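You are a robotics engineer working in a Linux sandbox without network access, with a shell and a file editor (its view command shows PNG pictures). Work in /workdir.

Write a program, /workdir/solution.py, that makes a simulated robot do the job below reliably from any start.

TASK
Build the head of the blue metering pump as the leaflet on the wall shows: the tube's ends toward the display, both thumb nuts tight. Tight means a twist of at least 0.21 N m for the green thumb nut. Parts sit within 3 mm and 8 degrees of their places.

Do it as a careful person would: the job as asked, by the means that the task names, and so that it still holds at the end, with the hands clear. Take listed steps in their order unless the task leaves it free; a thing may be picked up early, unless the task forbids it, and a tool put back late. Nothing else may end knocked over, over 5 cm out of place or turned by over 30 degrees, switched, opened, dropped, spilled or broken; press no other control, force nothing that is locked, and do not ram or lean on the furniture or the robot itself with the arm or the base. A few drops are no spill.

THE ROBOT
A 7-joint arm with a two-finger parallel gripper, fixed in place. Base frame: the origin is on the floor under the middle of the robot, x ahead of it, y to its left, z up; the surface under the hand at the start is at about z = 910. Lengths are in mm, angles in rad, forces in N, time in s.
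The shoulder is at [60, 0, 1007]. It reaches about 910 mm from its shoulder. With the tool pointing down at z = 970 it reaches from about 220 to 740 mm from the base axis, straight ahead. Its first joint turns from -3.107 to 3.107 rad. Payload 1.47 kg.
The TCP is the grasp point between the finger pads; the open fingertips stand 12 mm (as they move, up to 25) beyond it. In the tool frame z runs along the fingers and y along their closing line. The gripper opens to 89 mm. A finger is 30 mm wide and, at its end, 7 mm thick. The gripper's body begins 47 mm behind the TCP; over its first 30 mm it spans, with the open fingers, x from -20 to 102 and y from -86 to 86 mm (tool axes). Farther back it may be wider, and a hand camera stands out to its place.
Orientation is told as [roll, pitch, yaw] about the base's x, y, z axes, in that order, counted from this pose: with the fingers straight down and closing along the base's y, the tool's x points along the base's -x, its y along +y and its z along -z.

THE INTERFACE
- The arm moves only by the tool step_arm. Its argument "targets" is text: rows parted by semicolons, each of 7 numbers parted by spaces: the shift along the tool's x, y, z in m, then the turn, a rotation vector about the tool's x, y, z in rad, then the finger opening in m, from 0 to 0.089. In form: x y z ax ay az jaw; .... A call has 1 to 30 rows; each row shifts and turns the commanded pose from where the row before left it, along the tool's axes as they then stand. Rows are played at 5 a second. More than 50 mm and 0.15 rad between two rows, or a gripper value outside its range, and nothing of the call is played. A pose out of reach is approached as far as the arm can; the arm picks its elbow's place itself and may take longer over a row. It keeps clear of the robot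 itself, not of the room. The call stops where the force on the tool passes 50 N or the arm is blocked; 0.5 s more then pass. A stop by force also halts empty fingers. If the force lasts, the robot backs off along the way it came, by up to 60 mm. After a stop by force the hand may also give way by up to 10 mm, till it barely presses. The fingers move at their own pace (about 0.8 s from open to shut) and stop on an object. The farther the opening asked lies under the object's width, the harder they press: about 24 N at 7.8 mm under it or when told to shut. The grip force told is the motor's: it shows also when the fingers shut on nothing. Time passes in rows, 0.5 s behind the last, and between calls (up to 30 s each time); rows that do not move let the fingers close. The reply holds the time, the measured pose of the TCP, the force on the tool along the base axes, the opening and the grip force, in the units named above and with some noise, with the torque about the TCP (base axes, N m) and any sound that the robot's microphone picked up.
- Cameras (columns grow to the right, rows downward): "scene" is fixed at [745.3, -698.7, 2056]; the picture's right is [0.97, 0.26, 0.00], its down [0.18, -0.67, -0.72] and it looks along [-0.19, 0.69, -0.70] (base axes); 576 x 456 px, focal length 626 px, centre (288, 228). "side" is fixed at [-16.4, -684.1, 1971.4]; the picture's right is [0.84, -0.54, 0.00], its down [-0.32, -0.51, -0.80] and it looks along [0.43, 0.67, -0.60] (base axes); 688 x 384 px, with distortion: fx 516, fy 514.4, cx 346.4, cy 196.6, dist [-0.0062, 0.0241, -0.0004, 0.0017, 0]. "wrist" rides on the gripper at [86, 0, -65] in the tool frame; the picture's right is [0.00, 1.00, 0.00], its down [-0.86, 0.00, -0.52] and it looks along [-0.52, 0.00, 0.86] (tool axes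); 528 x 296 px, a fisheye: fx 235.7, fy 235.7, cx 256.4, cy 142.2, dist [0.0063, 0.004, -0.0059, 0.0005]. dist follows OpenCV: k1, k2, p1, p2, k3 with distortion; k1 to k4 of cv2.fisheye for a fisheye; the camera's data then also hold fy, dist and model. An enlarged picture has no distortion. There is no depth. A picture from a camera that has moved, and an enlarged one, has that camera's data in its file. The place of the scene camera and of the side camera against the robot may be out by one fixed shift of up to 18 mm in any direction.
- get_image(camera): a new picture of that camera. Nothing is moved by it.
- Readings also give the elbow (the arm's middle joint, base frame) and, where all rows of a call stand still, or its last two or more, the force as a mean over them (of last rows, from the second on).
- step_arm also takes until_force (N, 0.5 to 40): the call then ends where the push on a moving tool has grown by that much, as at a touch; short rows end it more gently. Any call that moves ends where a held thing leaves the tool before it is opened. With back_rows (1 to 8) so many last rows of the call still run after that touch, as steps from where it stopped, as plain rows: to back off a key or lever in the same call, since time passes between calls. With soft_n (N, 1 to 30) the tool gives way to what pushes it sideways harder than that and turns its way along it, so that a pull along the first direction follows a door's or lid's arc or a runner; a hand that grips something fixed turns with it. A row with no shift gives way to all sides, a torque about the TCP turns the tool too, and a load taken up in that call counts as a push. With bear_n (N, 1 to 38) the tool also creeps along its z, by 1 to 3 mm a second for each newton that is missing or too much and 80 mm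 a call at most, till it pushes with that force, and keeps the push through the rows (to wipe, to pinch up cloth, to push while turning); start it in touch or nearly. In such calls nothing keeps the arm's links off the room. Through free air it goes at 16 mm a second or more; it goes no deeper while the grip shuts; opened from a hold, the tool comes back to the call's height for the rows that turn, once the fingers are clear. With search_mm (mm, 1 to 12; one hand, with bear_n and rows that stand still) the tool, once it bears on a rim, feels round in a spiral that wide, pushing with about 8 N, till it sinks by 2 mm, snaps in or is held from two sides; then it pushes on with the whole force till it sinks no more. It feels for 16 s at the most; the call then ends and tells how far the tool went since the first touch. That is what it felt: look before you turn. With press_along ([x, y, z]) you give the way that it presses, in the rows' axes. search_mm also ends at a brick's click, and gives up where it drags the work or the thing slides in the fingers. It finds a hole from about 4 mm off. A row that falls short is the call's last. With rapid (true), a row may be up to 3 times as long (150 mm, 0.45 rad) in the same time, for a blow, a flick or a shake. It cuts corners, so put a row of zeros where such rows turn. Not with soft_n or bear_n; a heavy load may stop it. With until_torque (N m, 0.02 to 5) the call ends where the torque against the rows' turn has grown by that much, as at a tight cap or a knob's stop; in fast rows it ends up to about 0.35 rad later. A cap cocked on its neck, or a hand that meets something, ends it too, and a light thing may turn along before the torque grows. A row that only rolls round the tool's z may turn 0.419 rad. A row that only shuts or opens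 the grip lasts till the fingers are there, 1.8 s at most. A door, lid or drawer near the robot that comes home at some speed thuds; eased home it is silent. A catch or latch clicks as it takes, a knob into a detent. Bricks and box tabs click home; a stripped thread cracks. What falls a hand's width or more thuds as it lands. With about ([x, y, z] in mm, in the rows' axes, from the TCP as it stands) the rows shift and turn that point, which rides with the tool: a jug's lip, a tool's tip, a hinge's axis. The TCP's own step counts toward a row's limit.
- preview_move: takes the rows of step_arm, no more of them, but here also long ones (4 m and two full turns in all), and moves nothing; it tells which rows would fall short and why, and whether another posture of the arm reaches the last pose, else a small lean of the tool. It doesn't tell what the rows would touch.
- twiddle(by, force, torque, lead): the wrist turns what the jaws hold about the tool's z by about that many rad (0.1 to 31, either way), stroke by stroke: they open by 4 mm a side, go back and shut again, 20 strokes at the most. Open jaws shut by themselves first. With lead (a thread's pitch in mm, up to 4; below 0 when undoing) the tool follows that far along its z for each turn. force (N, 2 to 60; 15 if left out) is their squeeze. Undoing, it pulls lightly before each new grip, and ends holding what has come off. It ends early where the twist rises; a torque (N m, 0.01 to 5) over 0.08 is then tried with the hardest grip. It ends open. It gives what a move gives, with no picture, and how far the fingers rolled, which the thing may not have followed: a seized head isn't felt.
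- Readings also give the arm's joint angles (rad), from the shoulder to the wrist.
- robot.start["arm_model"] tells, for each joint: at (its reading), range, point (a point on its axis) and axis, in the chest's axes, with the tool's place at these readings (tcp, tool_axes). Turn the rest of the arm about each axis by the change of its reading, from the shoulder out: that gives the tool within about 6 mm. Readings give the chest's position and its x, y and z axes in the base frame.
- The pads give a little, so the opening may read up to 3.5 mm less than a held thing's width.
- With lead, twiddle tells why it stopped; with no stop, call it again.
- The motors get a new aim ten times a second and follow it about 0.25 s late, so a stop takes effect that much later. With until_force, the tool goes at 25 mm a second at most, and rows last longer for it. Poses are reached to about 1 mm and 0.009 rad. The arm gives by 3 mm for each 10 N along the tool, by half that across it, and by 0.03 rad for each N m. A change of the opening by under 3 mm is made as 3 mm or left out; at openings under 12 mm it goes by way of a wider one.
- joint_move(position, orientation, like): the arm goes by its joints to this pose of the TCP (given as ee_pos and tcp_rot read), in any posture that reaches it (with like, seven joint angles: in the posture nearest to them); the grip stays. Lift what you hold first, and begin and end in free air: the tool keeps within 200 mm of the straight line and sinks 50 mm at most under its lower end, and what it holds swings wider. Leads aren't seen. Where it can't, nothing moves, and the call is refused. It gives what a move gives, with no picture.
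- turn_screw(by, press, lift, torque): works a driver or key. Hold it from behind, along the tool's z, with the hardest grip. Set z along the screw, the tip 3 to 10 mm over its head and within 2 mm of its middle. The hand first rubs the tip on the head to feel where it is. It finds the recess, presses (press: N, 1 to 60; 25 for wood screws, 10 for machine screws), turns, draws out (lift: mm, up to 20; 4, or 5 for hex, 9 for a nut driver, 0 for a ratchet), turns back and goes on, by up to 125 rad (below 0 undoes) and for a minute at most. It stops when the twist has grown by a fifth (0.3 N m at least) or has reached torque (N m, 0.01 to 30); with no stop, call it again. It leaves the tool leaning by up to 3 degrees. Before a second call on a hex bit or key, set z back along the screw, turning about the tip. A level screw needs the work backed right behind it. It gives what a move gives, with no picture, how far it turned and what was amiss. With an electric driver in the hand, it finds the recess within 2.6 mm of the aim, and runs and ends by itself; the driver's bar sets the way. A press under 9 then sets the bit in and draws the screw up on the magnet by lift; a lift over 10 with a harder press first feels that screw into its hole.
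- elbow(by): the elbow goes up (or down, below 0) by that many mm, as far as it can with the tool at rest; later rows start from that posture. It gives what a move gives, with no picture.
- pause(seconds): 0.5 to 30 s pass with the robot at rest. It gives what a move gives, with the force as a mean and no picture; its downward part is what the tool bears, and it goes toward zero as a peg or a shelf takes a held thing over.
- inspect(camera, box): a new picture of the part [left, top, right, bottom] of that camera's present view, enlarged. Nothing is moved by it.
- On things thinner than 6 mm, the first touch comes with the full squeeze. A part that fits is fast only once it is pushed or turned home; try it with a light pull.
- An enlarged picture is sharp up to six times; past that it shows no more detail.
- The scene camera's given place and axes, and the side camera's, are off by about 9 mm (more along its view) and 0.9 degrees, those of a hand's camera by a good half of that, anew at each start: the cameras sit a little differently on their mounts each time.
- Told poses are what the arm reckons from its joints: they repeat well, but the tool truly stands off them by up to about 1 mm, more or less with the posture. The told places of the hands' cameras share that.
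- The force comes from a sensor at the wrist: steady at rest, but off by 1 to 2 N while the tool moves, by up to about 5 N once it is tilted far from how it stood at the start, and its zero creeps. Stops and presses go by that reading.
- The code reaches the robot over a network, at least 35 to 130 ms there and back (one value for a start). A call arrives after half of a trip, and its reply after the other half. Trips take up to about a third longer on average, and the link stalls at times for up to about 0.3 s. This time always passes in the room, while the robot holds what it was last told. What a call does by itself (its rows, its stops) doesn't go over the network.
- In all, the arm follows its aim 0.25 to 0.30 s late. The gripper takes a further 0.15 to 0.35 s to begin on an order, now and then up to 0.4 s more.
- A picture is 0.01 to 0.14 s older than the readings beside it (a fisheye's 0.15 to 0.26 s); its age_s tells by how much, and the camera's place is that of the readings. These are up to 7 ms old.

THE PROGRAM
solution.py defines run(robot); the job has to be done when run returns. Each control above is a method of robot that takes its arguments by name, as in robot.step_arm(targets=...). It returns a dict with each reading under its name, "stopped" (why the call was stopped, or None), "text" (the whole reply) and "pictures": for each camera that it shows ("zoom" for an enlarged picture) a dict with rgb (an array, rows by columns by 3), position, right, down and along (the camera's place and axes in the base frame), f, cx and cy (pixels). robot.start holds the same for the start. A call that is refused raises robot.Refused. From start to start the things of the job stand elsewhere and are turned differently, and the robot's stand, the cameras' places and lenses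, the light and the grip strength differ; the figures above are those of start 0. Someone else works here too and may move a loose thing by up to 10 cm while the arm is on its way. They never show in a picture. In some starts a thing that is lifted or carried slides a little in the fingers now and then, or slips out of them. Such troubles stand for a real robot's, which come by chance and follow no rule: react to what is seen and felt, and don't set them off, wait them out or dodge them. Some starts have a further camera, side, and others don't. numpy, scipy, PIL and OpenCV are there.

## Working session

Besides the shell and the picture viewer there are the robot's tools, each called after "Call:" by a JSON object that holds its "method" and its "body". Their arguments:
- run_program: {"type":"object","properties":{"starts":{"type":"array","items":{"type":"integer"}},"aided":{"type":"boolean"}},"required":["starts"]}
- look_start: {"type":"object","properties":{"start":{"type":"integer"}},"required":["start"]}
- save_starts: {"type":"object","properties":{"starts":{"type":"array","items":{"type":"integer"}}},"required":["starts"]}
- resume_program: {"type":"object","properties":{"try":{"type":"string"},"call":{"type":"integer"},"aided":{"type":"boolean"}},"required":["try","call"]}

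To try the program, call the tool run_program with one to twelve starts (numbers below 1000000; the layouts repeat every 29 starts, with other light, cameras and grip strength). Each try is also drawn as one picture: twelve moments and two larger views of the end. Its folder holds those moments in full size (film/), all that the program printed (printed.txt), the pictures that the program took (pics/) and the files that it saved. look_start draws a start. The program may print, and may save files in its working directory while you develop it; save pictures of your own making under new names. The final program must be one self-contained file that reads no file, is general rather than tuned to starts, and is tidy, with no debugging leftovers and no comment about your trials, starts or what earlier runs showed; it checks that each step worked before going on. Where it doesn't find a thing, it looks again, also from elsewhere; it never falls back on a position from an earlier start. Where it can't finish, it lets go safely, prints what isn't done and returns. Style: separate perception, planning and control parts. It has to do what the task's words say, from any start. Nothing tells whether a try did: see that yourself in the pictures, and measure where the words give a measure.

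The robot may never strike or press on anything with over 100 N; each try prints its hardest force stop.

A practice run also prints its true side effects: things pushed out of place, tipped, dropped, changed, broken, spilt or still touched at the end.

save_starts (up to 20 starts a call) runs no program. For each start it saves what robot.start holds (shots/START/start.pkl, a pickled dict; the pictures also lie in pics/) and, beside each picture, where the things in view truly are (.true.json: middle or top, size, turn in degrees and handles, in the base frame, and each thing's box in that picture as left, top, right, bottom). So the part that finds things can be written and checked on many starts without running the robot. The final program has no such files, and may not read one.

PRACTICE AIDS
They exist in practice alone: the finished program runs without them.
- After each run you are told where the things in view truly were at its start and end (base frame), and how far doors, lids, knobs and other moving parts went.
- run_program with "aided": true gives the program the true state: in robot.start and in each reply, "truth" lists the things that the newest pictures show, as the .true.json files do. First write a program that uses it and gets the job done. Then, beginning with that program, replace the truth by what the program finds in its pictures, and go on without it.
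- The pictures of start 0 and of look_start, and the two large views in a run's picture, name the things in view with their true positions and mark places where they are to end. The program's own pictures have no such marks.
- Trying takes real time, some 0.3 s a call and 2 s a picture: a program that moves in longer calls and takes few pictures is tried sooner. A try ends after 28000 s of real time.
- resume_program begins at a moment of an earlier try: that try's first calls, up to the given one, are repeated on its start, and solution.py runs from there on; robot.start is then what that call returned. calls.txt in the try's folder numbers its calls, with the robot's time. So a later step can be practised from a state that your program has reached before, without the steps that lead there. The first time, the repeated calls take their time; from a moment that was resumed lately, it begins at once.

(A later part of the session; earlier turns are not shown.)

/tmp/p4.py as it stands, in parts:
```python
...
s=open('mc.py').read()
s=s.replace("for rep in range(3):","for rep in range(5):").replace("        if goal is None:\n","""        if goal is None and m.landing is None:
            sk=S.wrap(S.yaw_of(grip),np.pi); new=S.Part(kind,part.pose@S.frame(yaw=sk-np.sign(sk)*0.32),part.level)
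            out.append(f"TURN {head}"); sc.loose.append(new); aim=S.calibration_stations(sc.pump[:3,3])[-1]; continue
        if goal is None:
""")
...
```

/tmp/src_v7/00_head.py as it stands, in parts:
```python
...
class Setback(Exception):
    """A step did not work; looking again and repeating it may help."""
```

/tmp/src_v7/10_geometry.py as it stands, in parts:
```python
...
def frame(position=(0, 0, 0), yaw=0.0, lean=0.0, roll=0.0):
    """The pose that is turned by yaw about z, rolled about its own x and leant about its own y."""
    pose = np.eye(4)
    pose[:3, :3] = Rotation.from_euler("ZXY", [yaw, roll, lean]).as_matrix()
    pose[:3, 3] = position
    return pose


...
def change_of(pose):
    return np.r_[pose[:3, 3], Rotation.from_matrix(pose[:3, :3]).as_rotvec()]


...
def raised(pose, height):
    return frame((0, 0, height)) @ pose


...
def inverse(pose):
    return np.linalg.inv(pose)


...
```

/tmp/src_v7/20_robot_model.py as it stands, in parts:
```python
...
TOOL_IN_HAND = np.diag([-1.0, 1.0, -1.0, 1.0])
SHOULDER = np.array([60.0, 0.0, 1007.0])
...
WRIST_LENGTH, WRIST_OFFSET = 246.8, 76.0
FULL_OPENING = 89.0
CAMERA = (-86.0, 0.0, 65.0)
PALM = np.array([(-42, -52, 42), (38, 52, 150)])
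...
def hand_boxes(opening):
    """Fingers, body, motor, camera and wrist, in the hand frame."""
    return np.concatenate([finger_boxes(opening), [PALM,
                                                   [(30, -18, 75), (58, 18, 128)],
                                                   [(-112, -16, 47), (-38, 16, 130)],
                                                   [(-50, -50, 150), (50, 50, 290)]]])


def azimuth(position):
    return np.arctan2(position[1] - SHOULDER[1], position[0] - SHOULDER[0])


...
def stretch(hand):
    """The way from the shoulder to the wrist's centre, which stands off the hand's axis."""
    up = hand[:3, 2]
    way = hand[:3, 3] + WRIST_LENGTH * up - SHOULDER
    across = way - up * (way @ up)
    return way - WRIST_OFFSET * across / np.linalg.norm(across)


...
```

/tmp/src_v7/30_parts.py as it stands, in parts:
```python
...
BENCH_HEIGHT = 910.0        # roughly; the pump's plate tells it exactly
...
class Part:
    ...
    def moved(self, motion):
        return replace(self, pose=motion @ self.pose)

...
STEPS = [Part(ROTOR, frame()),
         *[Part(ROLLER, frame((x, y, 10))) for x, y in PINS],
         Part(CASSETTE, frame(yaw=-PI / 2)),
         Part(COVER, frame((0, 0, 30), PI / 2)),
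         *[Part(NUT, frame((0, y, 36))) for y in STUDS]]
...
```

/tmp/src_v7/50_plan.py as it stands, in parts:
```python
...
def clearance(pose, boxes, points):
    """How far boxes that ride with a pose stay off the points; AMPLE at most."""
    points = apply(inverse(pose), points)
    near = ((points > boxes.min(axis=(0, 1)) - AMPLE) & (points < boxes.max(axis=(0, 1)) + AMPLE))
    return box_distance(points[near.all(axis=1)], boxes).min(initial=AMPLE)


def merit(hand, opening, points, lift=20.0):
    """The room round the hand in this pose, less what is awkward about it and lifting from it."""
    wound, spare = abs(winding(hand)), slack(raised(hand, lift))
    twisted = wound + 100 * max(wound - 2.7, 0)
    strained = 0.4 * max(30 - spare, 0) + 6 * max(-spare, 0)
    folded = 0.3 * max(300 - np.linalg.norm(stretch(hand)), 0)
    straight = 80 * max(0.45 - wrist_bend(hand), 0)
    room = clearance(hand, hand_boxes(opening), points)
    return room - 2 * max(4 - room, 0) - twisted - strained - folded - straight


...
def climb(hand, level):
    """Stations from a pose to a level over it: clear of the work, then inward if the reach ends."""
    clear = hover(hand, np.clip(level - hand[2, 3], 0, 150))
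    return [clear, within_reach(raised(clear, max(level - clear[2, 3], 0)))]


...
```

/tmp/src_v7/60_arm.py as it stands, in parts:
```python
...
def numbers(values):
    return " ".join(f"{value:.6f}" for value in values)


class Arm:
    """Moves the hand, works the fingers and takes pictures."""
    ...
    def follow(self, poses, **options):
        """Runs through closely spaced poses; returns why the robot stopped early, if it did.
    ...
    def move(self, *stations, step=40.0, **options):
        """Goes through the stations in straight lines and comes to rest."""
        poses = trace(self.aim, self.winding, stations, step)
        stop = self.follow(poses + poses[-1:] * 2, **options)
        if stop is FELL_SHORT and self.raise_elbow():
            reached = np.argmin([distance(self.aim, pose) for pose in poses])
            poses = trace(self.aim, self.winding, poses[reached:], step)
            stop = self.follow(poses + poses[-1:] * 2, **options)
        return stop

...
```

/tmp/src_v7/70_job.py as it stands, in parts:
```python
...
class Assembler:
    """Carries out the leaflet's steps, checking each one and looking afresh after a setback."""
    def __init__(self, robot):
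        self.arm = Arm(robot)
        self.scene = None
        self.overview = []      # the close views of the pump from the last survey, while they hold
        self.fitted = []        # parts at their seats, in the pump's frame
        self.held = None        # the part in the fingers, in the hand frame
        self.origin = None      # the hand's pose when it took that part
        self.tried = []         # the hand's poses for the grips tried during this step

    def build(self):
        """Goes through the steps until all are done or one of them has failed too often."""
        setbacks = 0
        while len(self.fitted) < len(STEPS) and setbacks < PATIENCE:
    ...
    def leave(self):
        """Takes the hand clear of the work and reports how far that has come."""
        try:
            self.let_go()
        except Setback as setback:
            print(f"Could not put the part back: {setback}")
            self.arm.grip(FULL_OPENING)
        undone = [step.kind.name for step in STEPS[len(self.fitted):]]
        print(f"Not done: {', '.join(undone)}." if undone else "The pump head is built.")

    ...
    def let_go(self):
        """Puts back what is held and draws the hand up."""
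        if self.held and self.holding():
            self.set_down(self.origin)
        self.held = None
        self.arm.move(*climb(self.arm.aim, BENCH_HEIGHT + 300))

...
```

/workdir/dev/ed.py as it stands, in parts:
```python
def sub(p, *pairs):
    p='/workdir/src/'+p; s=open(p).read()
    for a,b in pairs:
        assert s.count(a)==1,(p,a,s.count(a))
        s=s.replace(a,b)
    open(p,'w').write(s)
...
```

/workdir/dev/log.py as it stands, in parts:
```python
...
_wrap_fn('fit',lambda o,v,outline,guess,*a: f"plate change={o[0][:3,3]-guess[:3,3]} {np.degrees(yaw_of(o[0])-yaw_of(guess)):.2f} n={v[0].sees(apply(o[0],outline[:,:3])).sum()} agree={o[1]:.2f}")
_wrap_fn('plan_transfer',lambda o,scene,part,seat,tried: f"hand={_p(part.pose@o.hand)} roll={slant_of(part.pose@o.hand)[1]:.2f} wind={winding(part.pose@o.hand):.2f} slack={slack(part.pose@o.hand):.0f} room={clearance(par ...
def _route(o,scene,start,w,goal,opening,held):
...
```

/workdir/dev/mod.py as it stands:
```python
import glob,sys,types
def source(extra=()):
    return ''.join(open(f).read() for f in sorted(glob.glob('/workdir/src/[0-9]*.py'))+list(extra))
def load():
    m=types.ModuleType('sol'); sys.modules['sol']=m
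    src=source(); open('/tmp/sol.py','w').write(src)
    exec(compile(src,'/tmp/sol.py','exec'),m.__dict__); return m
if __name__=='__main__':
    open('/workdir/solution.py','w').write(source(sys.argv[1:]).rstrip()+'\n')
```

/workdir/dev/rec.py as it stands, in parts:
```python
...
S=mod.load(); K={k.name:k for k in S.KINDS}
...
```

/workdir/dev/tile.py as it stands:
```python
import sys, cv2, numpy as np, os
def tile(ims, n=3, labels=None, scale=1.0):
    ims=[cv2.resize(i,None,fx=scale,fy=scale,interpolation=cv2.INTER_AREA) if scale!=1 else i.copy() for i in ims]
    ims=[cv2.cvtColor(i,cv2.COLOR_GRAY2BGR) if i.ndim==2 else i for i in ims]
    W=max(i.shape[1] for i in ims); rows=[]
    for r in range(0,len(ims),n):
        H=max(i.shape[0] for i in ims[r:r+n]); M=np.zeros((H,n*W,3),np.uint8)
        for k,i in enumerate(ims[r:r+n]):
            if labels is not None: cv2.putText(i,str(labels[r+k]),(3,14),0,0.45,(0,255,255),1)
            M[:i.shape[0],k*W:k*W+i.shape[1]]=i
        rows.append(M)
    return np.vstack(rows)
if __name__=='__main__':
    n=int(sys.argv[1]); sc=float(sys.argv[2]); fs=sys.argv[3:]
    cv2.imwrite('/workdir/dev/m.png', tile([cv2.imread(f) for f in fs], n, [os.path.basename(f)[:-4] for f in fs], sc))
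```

View /tmp/a.png

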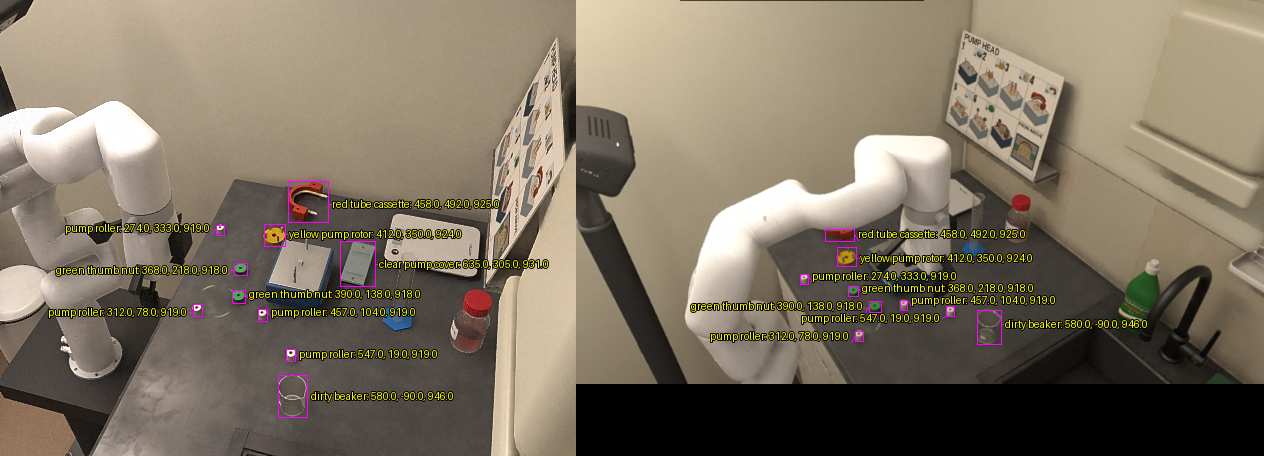

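```bash
cd /workdir/dev; cat > t33.py <<'EOF'
from rec import *
import re,ast,os
from scipy.spatial.transform import Rotation as R
rows=[]
for f in sorted(glob.glob('/workdir/runs/0[3-5]*/joints.txt')):
    for l in open(f):
        m=re.findall(r'\[[^\]]*\]',l)
        if len(m)<4: continue
        p,r,j,e=[np.array(ast.literal_eval(x)) for x in m[:4]]
        T=S.frame(p); T[:3,:3]=R.from_euler('xyz',r).as_matrix(); w=S.stretch(T)+S.SHOULDER
        a,b=e[:2],w[:2]; M=np.array([-120,237]); t=np.clip((M-a)@(b-a)/((b-a)@(b-a)),0,1)
        rows.append((np.linalg.norm(a+t*(b-a)-M),abs(j[2])>1.57,S.azimuth(w),f.split('/')[-2],l.split()[0],j,e,w,'near the' in l))
print(len(rows),'flipped share',np.mean([r[1] for r in rows]))
for fl in (False,True):
    seen=set(); print('flipped',fl)
    for r in sorted([r for r in rows if r[1]==fl],key=lambda r:r[0]):
        if r[3] in seen: continue
        seen.add(r[3]); print(f"{r[0]:.0f} az{r[2]:.2f}",r[3],r[4],r[5][:4],r[6],r[7].round(),'BLOCK' if r[8] else '')
        if len(seen)>9: break
import collections
c=collections.defaultdict(list)
for r in rows: c[r[3]].append(r[1])
print({k:round(np.mean(v),2) for k,v in c.items() if k>'05' and np.mean(v)>0})
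EOF
python3 t33.py
```

```text
20865 flipped share 0.1758926431823628
flipped False
110 az0.32 033_start4 119 [-0.96 -0.86  0.82  2.13] [ -22.1  185.9 1224.9] [ 312.   83. 1321.] 
115 az0.05 042_start41 150 [-0.92 -0.83  0.67  2.39] [ -27.   169.  1236.2] [ 290.   11. 1272.] 
126 az0.01 045_start66 242 [-1.   -0.81  0.72  2.31] [ -10.1  174.8 1237. ] [ 303.    2. 1278.] 
132 az0.22 042_start42 77 [-0.9  -0.73  0.89  2.35] [ -13.9  158.  1247.9] [ 330.   60. 1234.] 
132 az1.49 050_start28 251 [-1.1  -0.83  1.41  0.77] [   9.9  210.9 1211.1] [  97.  461. 1442.] 
136 az1.49 050_start57 417 [-1.11 -0.82  1.44  0.74] [  12.9  210.  1212. ] [  96.  461. 1444.] 
139 az-0.00 056_start101 117 [-1.11 -0.82  0.85  2.39] [  10.   187.9 1232.1] [ 316.   -1. 1237.] 
140 az0.09 048_start37 366 [-0.99 -0.73  0.86  2.36] [   0.2  165.  1248. ] [ 329.   24. 1237.] 
143 az1.64 050_start53 355 [ 0.59 -0.39  0.76  1.64] [ -25.1  -13.  1292. ] [  40.  302. 1437.] 
146 az0.21 033_start13 77 [-0.79 -0.65  0.82  2.36] [ -18.1  132.8 1262. ] [ 330.   59. 1234.] 
flipped True
107 az1.74 050_start24 129 [-0.96 -0.42  2.58  1.51] [  -9.   147.  1257.1] [ -26.  497. 1232.] BLOCK
108 az1.75 056_start82 268 [-1.12 -0.58  2.71  1.45] [  -8.  190. 1225.] [ -37.  534. 1149.] BLOCK
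109 az1.74 054_start24 167 [-0.99 -0.41  2.62  1.5 ] [  -5.  147. 1257.] [ -27.  497. 1236.] 
123 az1.65 054_start2 194 [-1.19 -0.69  2.59  1.04] [   1.9  216.  1204. ] [  18.  564. 1250.] 
140 az1.64 045_start46 168 [-0.94 -0.26  2.53  1.83] [  15.9  111.1 1280. ] [  27.  452. 1194.] 
146 az0.80 030_start1 2 [-1.01 -0.55  1.99  2.49] [   9.   169.1 1246.1] [ 247.  194. 1028.] 
151 az1.44 054_start17 197 [-1.29 -1.03  2.19  0.89] [  27.9  268.1 1132.1] [ 138.  601. 1161.] 
154 az1.49 050_start28 299 [-1.14 -0.64  1.9   0.76] [  26.9  191.9 1232. ] [  98.  465. 1442.] 
157 az1.47 050_start53 508 [-1.07 -0.5   2.04  0.9 ] [  22.8  164.9 1251.9] [ 106.  448. 1444.] 
158 az1.19 053_start28 302 [-0.69 -0.44  1.73  2.07] [  -8.9  124.1 1269.2] [ 210.  378. 1162.] 
{'050_start24': np.float64(0.94), '050_start28': np.float64(0.33), '050_start49': np.float64(0.69), '050_start52': np.float64(0.36), '050_start53': np.float64(0.26), '050_start55': np.float64(0.37), '050_start57': np.float64(0.49), '052_start24': np.float64(0.07), '053_start28': np.float64(0.82), '054_start1': np.float64(0.0), '054_start17': np.float64(0.02), '054_start2': np.float64(0.77), '054_start24': np.float64(0.98), '054_start3': np.float64(0.17), '054_start5': np.float64(0.84), '056_start103': np.float64(0.79), '056_start82': np.float64(0.16), '056_start96': np.float64(0.03)}
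```

```bash
cd /workdir/dev; sed -i 's/f"LANDING={_p(o.landing)}"/f"LANDING={o.landing is not None and _p(o.landing)}"/' log.py; cat > esc.py <<'EOF'

def run(robot):
    arm=Arm(robot); arm.jaw=40; base=arm.pose
    def rows(poses):
        a=arm.aim; out=[]
        for pose in poses:
            step = change_of(TOOL_IN_HAND @ inverse(a) @ pose @ TOOL_IN_HAND); a=pose
            out.append(numbers([*step[:3] / 1000, *step[3:], arm.jaw / 1000]))
        return '; '.join(out)
    def show(tag,stop):
        r=arm.reading; print(tag,str(stop)[:60],r['ee_pos'],r['tcp_rot'],r['joint angles'][:4],r['elbow'])
    for name,goal in (('up',raised(base,20)),('+x',frame((20,0,0))@base)):
        r=robot.preview_move(targets=rows([goal])); print(name,r['text'][:300].replace('\n',' '))
    show('up1',arm.follow([raised(arm.aim,1)]))
    show('up20',arm.follow([raised(arm.aim,20)]))
    show('+x3',arm.follow([frame((3,0,3))@arm.aim]))
    show('+x10',arm.follow([frame((10,0,10))@arm.aim]))
    show('up',arm.move(raised(arm.aim,100)))
EOF
python3 mod.py /workdir/dev/esc.py
```

```text
(no output)
```

Call:
{"method": "resume_program", "body": {"try": "runs/056_start82", "call": 261}}

```text
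start 82: the program ran to its end; ended at 460 s after 8 calls; force stops 0; side effects: none; picture: runs/057_start82/film.png
truly, at the start (base frame, mm): yellow pump rotor middle [64.0, 567.0, 924.0], turned -127.0 degrees; pump roller middle [307.0, 516.0, 919.0], turned 91.0 degrees; pump roller middle [266.0, 473.0, 919.0], turned -9.0 degrees; pump roller middle [194.0, 468.0, 919.0], turned -82.0 degrees; pump roller middle [90.0, 624.0, 919.0], turned 155.0 degrees; red tube cassette middle [-15.0, 673.0, 925.0], turned -99.0 degrees; clear pump cover middle [145.0, 788.0, 931.0], turned -55.0 degrees; green thumb nut middle [452.0, 520.0, 918.0], turned 100.0 degrees; green thumb nut middle [127.0, 490.0, 918.0], turned 80.0 degrees; metering pump middle [244.0, 626.0, 971.0], turned -45.0 degrees; cover rest middle [145.0, 788.0, 919.0], turned -55.0 degrees
truly, at the end (base frame, mm): 
truly, parts that move: kitchen scale tare button slides from 0 (shut) to 2 (open) mm: -0 at the start, -0 to -0 on the way, -0 at the end; top wide drawer slides from 0 (shut) to 420 (open) mm: 0 at the start, 0 to 0 on the way, 0 at the end; middle wide drawer slides from 0 (shut) to 420 (open) mm: 0 at the start, 0 to 0 on the way, 0 at the end
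up every row is in reach
+x every row is in reach
up1 None [127.7, 520.3, 951.3] [0.002, 0.752, 2.62] [-1.121, -0.581, 2.71, 1.443] [-7.0, 189.9, 1226.0]
up20 stopped in row 1: the arm was blocked (arm near the robot's  [127.6, 520.4, 951.3] [0.002, 0.752, 2.62] [-1.121, -0.581, 2.71, 1.443] [-7.0, 189.9, 1226.0]
+x3 None [129.9, 520.6, 954.4] [0.002, 0.752, 2.62] [-1.122, -0.578, 2.705, 1.44] [-7.0, 189.9, 1226.0]
+x10 None [140.6, 520.3, 963.9] [0.002, 0.752, 2.62] [-1.127, -0.567, 2.69, 1.436] [-4.0, 188.1, 1229.0]
up None [140.8, 520.7, 1064.5] [0.0, 0.752, 2.62] [-1.091, -0.562, 2.597, 1.192] [-6.0, 185.1, 1231.0]
```

```bash
cd /workdir/dev; cat > /tmp/p5.py <<'EOF'
from ed import *
sub('20_robot_model.py', ("FULL_OPENING = 89.0\n", "MAST_SIDE = 1.62            # with the wrist farther left, the forearm nears the robot's own mast\nFULL_OPENING = 89.0\n"))
sub('50_plan.py', ("""    room = clearance(hand, hand_boxes(opening), points)
    return room - 2 * max(4 - room, 0) - twisted - strained - folded - straight
""", """    cramped = 120 * max(azimuth(SHOULDER + stretch(hand)) - MAST_SIDE, 0)
    room = clearance(hand, hand_boxes(opening), points)
    return room - 2 * max(4 - room, 0) - twisted - strained - folded - straight - cramped
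"""))
sub('60_arm.py', ("""            stop = self.follow(poses + poses[-1:] * 2, **options)
        return stop
""", """            stop = self.follow(poses + poses[-1:] * 2, **options)
        if stop and "robot's body" in stop:     # it stays blocked until it is swung off the mast
            self.follow([raised(frame(SHOULDER, -0.012) @ frame(-SHOULDER) @ self.aim, 6)] * 2)
        return stop
"""))
sub('70_job.py', ("""        self.held = None
        self.arm.move(*climb(self.arm.aim, BENCH_HEIGHT + 300))
""", """        self.held = None
        for _ in range(4):
            self.arm.move(*climb(self.arm.aim, BENCH_HEIGHT + 300))
            if self.arm.pose[2, 3] > BENCH_HEIGHT + 250:
                return
        raise Setback("the hand cannot be drawn up")
"""), ('print(f"Could not put the part back: {setback}")', 'print(f"Could not leave in good order: {setback}")'))
EOF
PYTHONPATH=. python3 /tmp/p5.py; cat > esc.py <<'EOF'

_i1=Assembler.__init__
def _pre(self,robot):
    robot.n=261; _i1(self,robot)
    import pickle
    self.fitted=[Part(s.kind,s.moved(frame()).pose) for s in STEPS[:7]]
    self.arm.jaw=40
    self.let_go()
Assembler.__init__=_pre
EOF
python3 mod.py /workdir/dev/esc.py /workdir/dev/log.py
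```

```text
(no output)
```

Call:
{"method": "resume_program", "body": {"try": "runs/056_start82", "call": 261}}

```text
start 82: the program ran to its end; ended at 1464 s after 527 calls; force stops 0; side effects: none; picture: runs/058_start82/film.png
truly, at the start (base frame, mm): yellow pump rotor middle [64.0, 567.0, 924.0], turned -127.0 degrees; pump roller middle [307.0, 516.0, 919.0], turned 91.0 degrees; pump roller middle [266.0, 473.0, 919.0], turned -9.0 degrees; pump roller middle [194.0, 468.0, 919.0], turned -82.0 degrees; pump roller middle [90.0, 624.0, 919.0], turned 155.0 degrees; red tube cassette middle [-15.0, 673.0, 925.0], turned -99.0 degrees; clear pump cover middle [145.0, 788.0, 931.0], turned -55.0 degrees; green thumb nut middle [452.0, 520.0, 918.0], turned 100.0 degrees; green thumb nut middle [127.0, 490.0, 918.0], turned 80.0 degrees; metering pump middle [244.0, 626.0, 971.0], turned -45.0 degrees; cover rest middle [145.0, 788.0, 919.0], turned -55.0 degrees
truly, at the end (base frame, mm): yellow pump rotor middle [244.0, 626.0, 992.0], turned -135.0 degrees; pump roller middle [260.0, 641.0, 997.0], turned 74.0 degrees; pump roller middle [229.0, 642.0, 997.0], turned 10.0 degrees; pump roller middle [260.0, 610.0, 997.0], turned -61.0 degrees; pump roller middle [229.0, 611.0, 997.0], turned -127.0 degrees; red tube cassette middle [244.0, 627.0, 993.0], turned -45.0 degrees; clear pump cover middle [244.0, 626.0, 1011.0], turned -45.0 degrees; green thumb nut middle [281.0, 589.0, 1022.0], turned 129.0 degrees; green thumb nut middle [206.0, 663.0, 1022.0], turned 10.0 degrees; metering pump middle [244.0, 626.0, 971.0], turned -45.0 degrees; cover rest middle [146.0, 789.0, 919.0], turned -55.0 degrees; medium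 measuring cylinder middle [438.0, 764.0, 1010.0], turned -45.0 degrees; kitchen scale tare button middle [282.0, 869.0, 929.0], slid to -0.0 (shut 0.0, open 2.0); leaflet middle [466.0, 1011.0, 1285.0], turned -45.0 degrees; kitchen scale middle [304.0, 969.0, 919.0], turned -45.0 degrees; reagent bottle cap middle [558.0, 856.0, 1040.0], turned -53.0 degrees
truly, parts that move: kitchen scale tare button slides from 0 (shut) to 2 (open) mm: -0 at the start, -0 to -0 on the way, -0 at the end
thumb nut: it slipped out of the fingers | thumb nut: it lay badly, so it was first laid anew | thumb nut: it is not seen in the fingers | thumb nut: it lay badly, so it was first laid anew | The pump head is built.
```

```bash
cd /workdir/runs; grep -v "calibrate\|elbo" 058_start82/log.txt | sed -E 's/(twists n=[0-9]+ lean=[-0-9.]+) .* ([-0-9.]+\/[0-9]+ [-0-9.]+\/[0-9]+ at)/\1 ... \2/' | cut -c1-200; for d in 056_start9* 056_start10*; do echo -n "$d: "; grep -h "twists" $d/log.txt | sed -E 's/ *twists n=([0-9]+) .*/\1/' | tr '\n' ' '; echo; done
```

```text
#262 t=0 let_go  at [127.8 520.5 950.2 y150 l43]
  #263 t=455.9 step  STOP=stopped in row 1: the arm was blocked (arm near the robot's body)  [127.7, 520.4, 950.0] w=40.0 F=[1.7, -0.3, -1.9]
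  #265 t=457.8 step  STOP=stopped in row 2: the arm was blocked (arm near the robot's body)  [133.8, 520.5, 963.8] w=40.0 F=[1.9, -0.1, 1.4]
#267 t=461.5 survey  at [133.3 479.5 1206.4 y149 l43]
  #304 map_bench: pump [243.7 626.2 976.7 y45 l0] thu[451.1 520.6 916.7 y0 l-0]; thu[133.8 516.1 916.7 y0 l0]
#304 t=499.2 install thumb nut at [226.4 581.2 1123.2 y3 l-0]
  #304 plan_transfer: hand=[133.8 512.3 938.6 y-90 l9] roll=-0.00 wind=0.14 slack=204 room=15.0 seat=[280.2 585.1 1042.7 y-105 l9]
  #307 identify: thumb nut off=[0.13 0.5 ] at [133.96 516.61 916.73] tilt=180 agree=0.90
  #307 plan_righting: hand=[133.4 517.6 939.6 y-60 l-32] wind=0.66 room=11.8 land=[92.5 505.3 938.9 y-30 l43] wind=1.11 room=15.0
  #310 identify: thumb nut off=[ 0.22 -0.32] at [134.17 516.28 916.88] tilt=180 agree=0.78
  #313 refine: thumb nut off=[-0.19  0.6   0.01] agree=0.91
#314 t=535.9 set_down  at [134.0 517.2 939.8 y-60 l-32]
  #315 t=539.5 step  STOP=stopped in row 15: the held thing left the tool  [124.7, 514.6, 983.7] w=18.4 F=[-0.5, 0.8, 0.2]
thumb nut: it slipped out of the fingers
#315 t=539.5 let_go  at [124.7 514.6 983.7 y-30 l43]
#316 t=541.7 survey  at [124.6 513.8 1209.9 y-30 l43]
  #351 map_bench: pump [243.7 626.0 977.3 y45 l0] thu[451.4 520.4 917.2 y-0 l-0]; thu[185.8 493.7 917.2 y0 l-0]
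#351 t=577.3 install thumb nut at [230.4 583.7 1121.7 y2 l0]
  #351 plan_transfer: hand=[185.8 489.9 939.2 y-90 l9] roll=0.00 wind=0.25 slack=214 room=15.0 seat=[280.2 584.9 1043.2 y-105 l9]
  #354 identify: thumb nut off=[0.08 0.56] at [185.91 494.25 917.27] tilt=180 agree=0.92
  #354 plan_righting: hand=[178.7 494.2 940.1 y-0 l-32] wind=1.81 room=15.0 land=[121.1 476.0 939.4 y-30 l43] wind=1.17 room=15.0
  #357 identify: thumb nut off=[ 0.16 -0.36] at [186.07 493.89 917.44] tilt=180 agree=0.78
  #360 refine: thumb nut off=[-0.3  -0.09  0.18] agree=0.92
#361 t=615.0 set_down  at [179.4 494.4 940.5 y0 l-32]
thumb nut: it lay badly, so it was first laid anew
#364 t=624.1 let_go  at [122.1 475.7 939.3 y-30 l43]
#365 t=626.8 survey  at [121.8 475.2 1210.2 y-30 l43]
  #400 map_bench: pump [243.7 626.1 977.6 y45 l-0] thu[130.2 474.0 917.5 y-0 l0]; thu[451.8 520.6 917.6 y0 l0]
#400 t=662.5 install thumb nut at [228.7 578.2 1122.6 y3 l-0]
  #400 plan_transfer: hand=[130.2 470.2 939.5 y-90 l9] roll=-0.00 wind=0.15 slack=242 room=15.0 seat=[280.2 585.0 1043.5 y-105 l9]
  #403 identify: thumb nut off=[0.14 0.3 ] at [130.3 474.3 917.5] tilt=0 agree=0.94
  #406 refine: thumb nut off=[-0.22  0.21  0.06] agree=0.83
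#407 t=691.4 insert thumb nut at [130.1 470.3 939.8 y-90 l9]
  #409 fit: plate change=[0.2  0.22 0.16] 0.04 n=73 agree=1.00
  #410 find_in_hand: thumb nut change=[-1.32  0.06  3.18] [-0.   17.13  0.  ] agree=0.41
thumb nut: it is not seen in the fingers
#410 t=697.3 let_go  at [280.6 584.5 1075.1 y-105 l8]
#410 t=697.3 set_down  at [280.6 584.5 1075.1 y-105 l8]
#414 t=708.0 survey  at [130.6 470.8 1210.8 y-90 l9]
  #449 map_bench: pump [243.7 625.9 976.8 y45 l-0] thu[132.6 482.8 920.3 y87 l45]; thu[451.3 520.7 916.8 y0 l-0]
#449 t=742.0 install thumb nut at [229.3 578.7 1123.4 y2 l0]
  #449 plan_transfer: hand=[447.6 521.7 938.8 y165 l9] roll=-0.00 wind=-1.19 slack=55 room=12.2 seat=[277.9 586.6 1042.8 y-150 l9]
  #453 identify: thumb nut off=[ 1.1  -0.84] at [452.36 519.85 916.87] tilt=0 agree=0.88
  #456 refine: thumb nut off=[-0.2   0.27  0.06] agree=0.79
#457 t=772.8 insert thumb nut at [448.8 520.5 938.6 y165 l9]
  #459 fit: plate change=[0.18 0.49 0.03] 0.02 n=64 agree=1.00
  #460 find_in_hand: thumb nut change=[-0.74 -0.23 -0.23] [0.   0.05 0.01] agree=0.78
  #467 refine: thumb nut off=[ 0.35 -0.01 -0.13] agree=0.93
#467 t=789.0 tighten thumb nut at [278.5 587.2 1078.4 y-150 l8]
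  #580 t=1056.9 step until_torque=0.3 STOP=stopped in row 5: the torque grew by the amount asked  [281.3, 588.5, 1047.3] w=27.2 F=[0.1, 0.0, -0.6]
  twists n=28 lean=-0.0 ... 0.17/1 0.30/1 at 0.43
  #584 t=1062.5 step until_torque=0.3 STOP=stopped in row 2: the torque grew by the amount asked  [280.9, 589.3, 1047.5] w=27.5 F=[0.4, 0.0, -0.5]
  twists n=1 lean=-0.0 0.30/1 at 0.02
  #588 t=1067.3 step until_torque=0.3 STOP=stopped in row 3: the torque grew by the amount asked  [281.2, 588.5, 1047.2] w=28.0 F=[-0.1, 0.0, -0.6]
  twists n=1 lean=-0.0 0.30/1 at 0.05
  #592 t=1073.3 step until_torque=0.3 STOP=stopped in row 6: the torque grew by the amount asked  [281.4, 588.7, 1047.9] w=27.2 F=[0.2, -0.3, -0.7]
  twists n=1 lean=-0.0 0.30/1 at 0.50
  #595 refine: thumb nut off=[-0.32 -0.05  0.  ] agree=0.81
#595 t=1075.8 install thumb nut at [281.3 588.8 1078.6 y-99 l0]
  #595 plan_righting: hand=[133.1 493.5 936.2 y-93 l3] wind=0.10 room=15.0 land=[134.3 481.7 939.0 y-33 l43] wind=1.15 room=15.0
  #598 identify: thumb nut off=[-0.28 -5.82] at [132.67 482.63 920.35] tilt=45 agree=0.87
  #601 refine: thumb nut off=[-0.04  0.56 -0.2 ] agree=0.73
#602 t=1091.6 set_down  at [133.1 493.6 936.4 y-94 l3]
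thumb nut: it lay badly, so it was first laid anew
#605 t=1099.9 let_go  at [134.9 481.3 939.5 y-33 l43]
#606 t=1102.5 survey  at [134.7 481.0 1210.4 y-33 l43]
  #641 map_bench: pump [243.8 626.2 977.5 y45 l-0] thu[135.0 482.0 917.5 y-0 l0]
#641 t=1137.9 install thumb nut at [230.0 577.9 1122.3 y2 l-0]
  #641 plan_transfer: hand=[131.7 480.1 939.5 y-150 l9] roll=-0.00 wind=-0.90 slack=219 room=15.0 seat=[205.3 660.0 1043.5 y-105 l9]
  #645 identify: thumb nut off=[ 0.76 -0.22] at [135.74 481.77 917.49] tilt=0 agree=0.90
  #648 refine: thumb nut off=[ 0.63  0.16 -0.01] agree=0.87
#649 t=1166.6 insert thumb nut at [132.4 479.7 939.7 y-150 l9]
  #651 fit: plate change=[ 0.26  0.01 -0.01] -0.11 n=65 agree=1.00
  #652 find_in_hand: thumb nut change=[ 0.6   0.54 -0.05] [ 0.01 -0.11 -0.  ] agree=0.74
  #659 refine: thumb nut off=[ 0.32  0.47 -0.17] agree=0.94
#659 t=1182.2 tighten thumb nut at [205.4 659.5 1079.3 y-105 l9]
  #772 t=1444.5 step until_torque=0.3 STOP=stopped in row 6: the torque grew by the amount asked  [205.9, 658.6, 1047.3] w=27.2 F=[0.1, 0.7, -0.7]
  twists n=28 lean=0.2 ... 0.23/2 0.30/1 at 0.55
  #776 t=1450.1 step until_torque=0.3 STOP=stopped in row 2: the torque grew by the amount asked  [208.4, 659.0, 1047.1] w=27.2 F=[-0.6, 0.0, -0.4]
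  twists n=1 lean=0.2 0.30/1 at 0.03
  #780 t=1454.7 step until_torque=0.3 STOP=stopped in row 3: the torque grew by the amount asked  [208.1, 659.4, 1048.0] w=27.2 F=[-0.4, 0.8, -0.3]
  twists n=1 lean=0.2 0.30/1 at 0.07
  #784 t=1459.7 step until_torque=0.3 STOP=stopped in row 3: the torque grew by the amount asked  [208.2, 659.0, 1047.3] w=27.2 F=[-1.2, 1.1, -0.6]
  twists n=1 lean=0.2 0.30/2 at 0.07
  #787 refine: thumb nut off=[ 0.    0.28 -0.07] agree=0.75
#787 t=1462.2 let_go  at [208.2 658.7 1077.8 y-66 l11]
The pump head is built.
056_start94: 27 1 1 1 27 1 1 1 
056_start95: 28 1 1 1 28 1 1 1 
056_start96: 28 1 1 1 27 1 1 1 
056_start97: 28 1 1 1 28 2 2 1 
056_start98: 28 1 1 1 28 1 1 1 
056_start99: 28 1 1 1 28 1 1 1 
056_start100: 28 1 1 1 28 1 1 1 
056_start101: 28 1 1 1 28 1 1 1 
056_start103: 28 1 1 1 27 1 1 1 
056_start106: 28 1 1 1 28 1 1 1 
```

```bash
cd /workdir; ls; ls src dev; wc -l src/*.py; awk 'length>100 {print FILENAME": "FNR}' src/*.py
```

```text
dev
pics
runs
shots
solution.py
src
start0
dev:
e1.py
e2.py
e3.py
e4.py
e5.py
e6.py
e7.py
e8.py
e9.py
ed.py
esc.py
geo1.py
geo2.py
geo3.py
geo4.py
geo5.py
jl.py
jt.py
lib.py
log.py
m.png
m0.npy
m1.png
m10.npy
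m2.png
m7.npy
mc.py
mod.py
montage.py
one.py
pic.py
rec.py
res.py
s1.py
t1.py
t10.py
t11.py
t12.py
t13.py
t14.py
t15.py
t16.py
t17.py
t18.py
t19.py
t2.py
t20.py
t21.py
t22.py
t23.py
t24.py
t25.py
t26.py
t27.py
t28.py
t29.py
t3.py
t30.py
t31.py
t32.py
t33.py
t34.py
t35.py
t36.py
t37.py
t38.py
t39.py
t4.py
t40.py
t41.py
t5.py
t6.py
t7.py
t8.py
t9.py
tile.py
tq.py
truth.py
vis.py

src:
00_head.py
10_geometry.py
20_robot_model.py
30_parts.py
40_view.py
42_outline.py
44_pump.py
46_bench.py
50_plan.py
60_arm.py
70_job.py
   22 src/00_head.py
   88 src/10_geometry.py
  112 src/20_robot_model.py
  298 src/30_parts.py
   98 src/40_view.py
  145 src/42_outline.py
   83 src/44_pump.py
  212 src/46_bench.py
  282 src/50_plan.py
  120 src/60_arm.py
  286 src/70_job.py
 1746 total
```

```bash
cd /workdir; cat src/70_job.py
```

```text
# ==================================================================================================
# The job
# ==================================================================================================

class Assembler:
    """Carries out the leaflet's steps, checking each one and looking afresh after a setback."""

    def __init__(self, robot):
        self.arm = Arm(robot)
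        self.scene = None
        self.overview = []      # the close views of the pump from the last survey, while they hold
        self.fitted = []        # parts at their seats, in the pump's frame
        self.held = None        # the part in the fingers, in the hand frame
        self.origin = None      # the hand's pose when it took that part
        self.tried = []         # the hand's poses for the grips tried during this step

    def build(self):
        """Goes through the steps until all are done or one of them has failed too often."""
        setbacks = 0
        while len(self.fitted) < len(STEPS) and setbacks < PATIENCE:
            step = STEPS[len(self.fitted)]
            try:
                if setbacks:
                    self.let_go()
                if setbacks or self.scene is None:
                    self.survey(setbacks)
                self.install(step)
                setbacks, self.tried = 0, []
            except (Setback, ValueError, cv2.error) as setback:     # also pictures that defy a fit
                print(f"{step.kind.name}: {setback}")
                setbacks += 1

    def leave(self):
        """Takes the hand clear of the work and reports how far that has come."""
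        try:
            self.let_go()
        except Setback as setback:
            print(f"Could not leave in good order: {setback}")
            self.arm.grip(FULL_OPENING)
        undone = [step.kind.name for step in STEPS[len(self.fitted):]]
        print(f"Not done: {', '.join(undone)}." if undone else "The pump head is built.")

    # ---- moving about ----

    def holding(self):
        return self.arm.width > self.held.kind.width - 3.5

    def go(self, *stations, **options):
        stop = self.arm.move(*stations, **options)
        if self.held and not self.holding():
            raise Setback("it slipped out of the fingers")
        if stop:
            raise Setback("the hand was stopped on its way")

    def travel(self, goal):
        arm = self.arm
        route, room = plan_route(self.scene, arm.aim, arm.winding, goal, arm.width, self.held)
        if room < -2:
            raise Setback("there is no free way for the hand")
        self.go(*route, step=30.0, **({"until_force": 8} if room < 5 else {}))

    def set_down(self, hand):
        """Lets go of the held part: with the hand in this pose, if one is given, or on touching."""
        if hand is not None:
            self.travel(hover(hand, 25))
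            self.arm.move(hand, step=3.0, until_force=4)
        self.arm.grip(self.arm.width + SPREAD)
        self.held = None

    def let_go(self):
        """Puts back what is held and draws the hand up."""
        if self.held and self.holding():
            self.set_down(self.origin)
        self.held = None
        for _ in range(4):
            self.arm.move(*climb(self.arm.aim, BENCH_HEIGHT + 300))
            if self.arm.pose[2, 3] > BENCH_HEIGHT + 250:
                return
        raise Setback("the hand cannot be drawn up")

    # ---- looking round ----

    def pump_spots(self):
        """Where the pump may be: where it just was, then going by one picture after another."""
        height = BENCH_HEIGHT + PLATE_HEIGHT
        if self.scene:
            yield self.scene.pump[:3, 3]
        yield from spot_pump(self.arm.picture("scene"), height)
        for station in lookout_stations():
            self.go(station)
            for camera in ("wrist", "scene"):
                yield from spot_pump(self.arm.picture(camera), height)

    def search_pump(self):
        for spot in self.pump_spots():
            self.go(within_reach(facing_out(spot + [0, 0, 260] - 130 * outward(spot), 0.6)))
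            pump = find_plate(self.arm.close_up(spot, 200), spot, 110, self.fitted)
            if pump is not None:
                return pump
        raise Setback("the pump was not found")

    def survey(self, attempt):
        """Finds the pump, the parts and what is in the way; each attempt looks from elsewhere."""
        arm = self.arm
        arm.jaw = FULL_OPENING
        arm.raise_elbow()
        pump = self.search_pump()
        wide, close = [], []
        for station in survey_stations(pump[:3, 3], attempt):
            self.go(station)
            wide.append(arm.picture())
            close.append(arm.close_up(pump[:3, 3], 110))
        for station in calibration_stations(pump[:3, 3]):
            self.go(station)
            close.append(arm.close_up(pump[:3, 3], 100))
        arm.mount, pump = calibrate(close, pump, self.fitted)
        for view in wide + close:
            view.mount = arm.mount
        self.scene = map_bench(wide, face_the_display(close, pump), self.fitted)
        self.overview = close

    def look_at(self, part, margin):
        view = self.arm.close_up(part.middle, part.kind.radius + margin)
        return view.behind(pump=self.scene.pump)

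    def check_seat(self, seat, height):
        seated = find_seated([self.look_at(seat.moved(self.scene.pump), 20)], self.scene.pump,
                             seat, height)
        if seated is None:
            raise Setback("it is not seen at its seat")
        return seated

    # ---- one part ----

    def install(self, step):
        """Brings a part to its seat, unless the last survey shows that it is there already."""
        kind, overview, self.overview = step.kind, self.overview, []
        seat = step.moved(self.fitted[0].pose) if kind is ROLLER else step
        sights = (find_seated(overview, self.scene.pump, seat, height)
                  for height in np.arange(0, kind.thread + 1, 3))
        seated = next(filter(None, sights), None)
        if seated is None:
            part = self.choose(seat, overview)
            grip = self.reach_for(part, seat)
            self.grasp(part, grip)
            if grip.seat is None:
                self.set_down(grip.landing)
                raise Setback("it lay badly, so it was first laid anew")
            self.insert(Part(kind, grip.seat))
            seated = self.check_seat(seat, kind.thread)
        if kind.thread:
            self.tighten(seat)
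            seated = self.check_seat(seat, 0)
        self.fitted.append(seated)

    def choose(self, seat, overview):
        """The loose part to take next; one that has dropped onto the pump comes first."""
        scene, kind = self.scene, seat.kind
        parts = [part for part in scene.loose if part.kind is kind]
        if overview and missing(kind, self.fitted + parts):
            stray = (find_stray(overview, scene.pump, self.fitted, seat) if kind.drums
                     else find_askew(overview, scene.pump, seat))
            if stray is not None:
                scene.loose.append(stray)
                return stray
        if not parts:
            raise Setback("none was found")
        return min(parts, key=lambda part: (part.toppled, gap(part.pose, scene.pump)))

    def reach_for(self, part, seat):
        """Brings the open hand over a part and finds it again from there; returns the grip."""
        self.arm.raise_elbow()
        tried = self.tried
        for _ in range(4):
            grip = (plan_righting(self.scene, part, tried) if part.toppled
                    else plan_transfer(self.scene, part, seat.pose, tried))
            hand = part.pose @ grip.hand
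            self.tried = [*tried, hand]
            self.arm.grip(part.kind.width + grip.excess + SPREAD)
            self.travel(hover(hand, part.kind.height + 30))
            found, agreement = find_again(self.look_at(part, 38), part)
            if agreement < 0.55:
                raise Setback("it is no longer where it lay")
            part.pose, part.askew = found.pose, found.askew
            if distance(hand, part.pose @ grip.hand) < 6:
                return grip
        raise Setback("it does not lie still")

    def grasp(self, part, grip):
        """Goes down round a part, makes sure that it is between the fingers, and closes them."""
        arm, hand = self.arm, part.pose @ grip.hand
        self.go(hover(hand, part.kind.height + 26))
        arm.move(hand, step=5.0, until_force=6)
        if arm.pose[2, 3] - hand[2, 3] > 2.5:
            raise Setback("the fingers met something beside it")
        found, agreement = refine([self.look_at(part, 15)], part, level_doubt(part, 1.5, 0.01))
        if agreement < 0.45:
            raise Setback("it is not between the fingers")
        arm.grip(part.kind.width - 10)
        self.origin = arm.pose
        self.held = pinched(found.moved(inverse(arm.pose)), grip)
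        self.scene.loose.remove(part)
        if not self.holding() or arm.width > part.kind.width + grip.excess + 3.5:
            arm.grip(part.kind.width + grip.excess + SPREAD)
            self.held = None
            raise Setback("the fingers did not close on it")

    def line_up(self, seat):
        """Looks at the plate and at the held part; gives the hand's pose with that at its seat."""
        arm, scene = self.arm, self.scene
        parts = [self.held.moved(arm.pose), *[part.moved(scene.pump) for part in self.fitted]]
        view = arm.close_up(apply(scene.pump, (0, 0, 10)), 105).behind(parts)
        pump, agreement = fit([view], PLATE, scene.pump, (2, 2, 0.3, 1e-3, 1e-3, 0.01))
        if agreement < 0.55:
            raise Setback("the pump is not where it was")
        scene.pump = pump
        self.held, agreement = find_in_hand(self.look_at(parts[0], 18), self.held)
        if agreement < 0.45:
            raise Setback("it is not seen in the fingers")
        return pump @ seat.pose @ inverse(self.held.pose)

    def insert(self, seat):
        """Puts the held part onto its shaft, pin or studs, and lets go of it there."""
        arm, kind = self.arm, seat.kind
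        entry = kind.entry - seat.pose[2, 3]
        seated = self.scene.pump @ seat.pose @ inverse(self.held.pose)
        left = arm.aim[2, 3] - seated[2, 3]
        if left < entry and distance(arm.aim, raised(seated, left)) < 8:    # it dropped part way on
            arm.move(raised(seated, left), until_force=8)
        else:
            self.travel(raised(seated, entry + HOVER))
            seated = self.line_up(seat)
            for height in (7, 5, 3):
                self.go(raised(seated, entry + height))
        self.lower(seated)
        arm.grip(kind.width + RELEASE)
        self.held = None
        self.go(*climb(arm.aim, seated[2, 3] - seat.pose[2, 3] + STUD_HEIGHT + 18))

    def lower(self, seated):
        """Slides the held part down toward this pose of the hand, as far as the fingers can go."""
        arm, kind = self.arm, self.held.kind
        short = max(self.scene.pump[2, 3] + kind.floor + 1.2 - tip_height(seated, kind.width), 0)
        end = max(short, kind.thread - 2)
        for _ in range(7):
            left = arm.aim[2, 3] - seated[2, 3]
            heights = [*np.arange(left - 1, max(left - 9, end), -1), *np.arange(left - 9, end, -4)]
            arm.follow([raised(arm.aim, height - left) for height in (*heights, end, end)],
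                       until_force=5)
            if not self.holding():
                raise Setback("it slipped out of the fingers")
            if gap(arm.pose, seated) > 5:
                raise Setback("it has slid off beside its seat")
            if arm.pose[2, 3] - seated[2, 3] < max(short, kind.thread) + 2.5:
                return
            arm.feel_for_hole()
        raise Setback("it does not go on")

    def tighten(self, nut):
        """Screws a nut down stroke by stroke, until it has withstood the twist several times."""
        arm, stroke = self.arm, plan_stroke(self.scene.pump @ nut.pose)
        arm.grip(NUT.width + SPREAD)
        self.travel(hover(stroke[0], 35))
        self.go(stroke[0], step=5.0, until_force=6)
        withstood = 0
        for _ in range(MOST_STROKES):
            arm.grip(NUT.width - 10)
            if abs(arm.width - NUT.width) > 3.5:
                arm.grip(NUT.width + SPREAD)
                raise Setback("the fingers did not close on it")
            withstood += arm.twist(stroke[1:], TIGHTENING) > 1.15 * TIGHT
            arm.grip(NUT.width + RELEASE)
            if withstood == 4:
                self.go(hover(arm.aim, 30))
                return
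            reached = np.argmin([distance(arm.aim, pose) for pose in stroke])
            self.go(*stroke[reached::-1])
        raise Setback("it does not come tight")


def run(robot):
    assembler = Assembler(robot)
    try:
        assembler.build()
    finally:
        assembler.leave()
```

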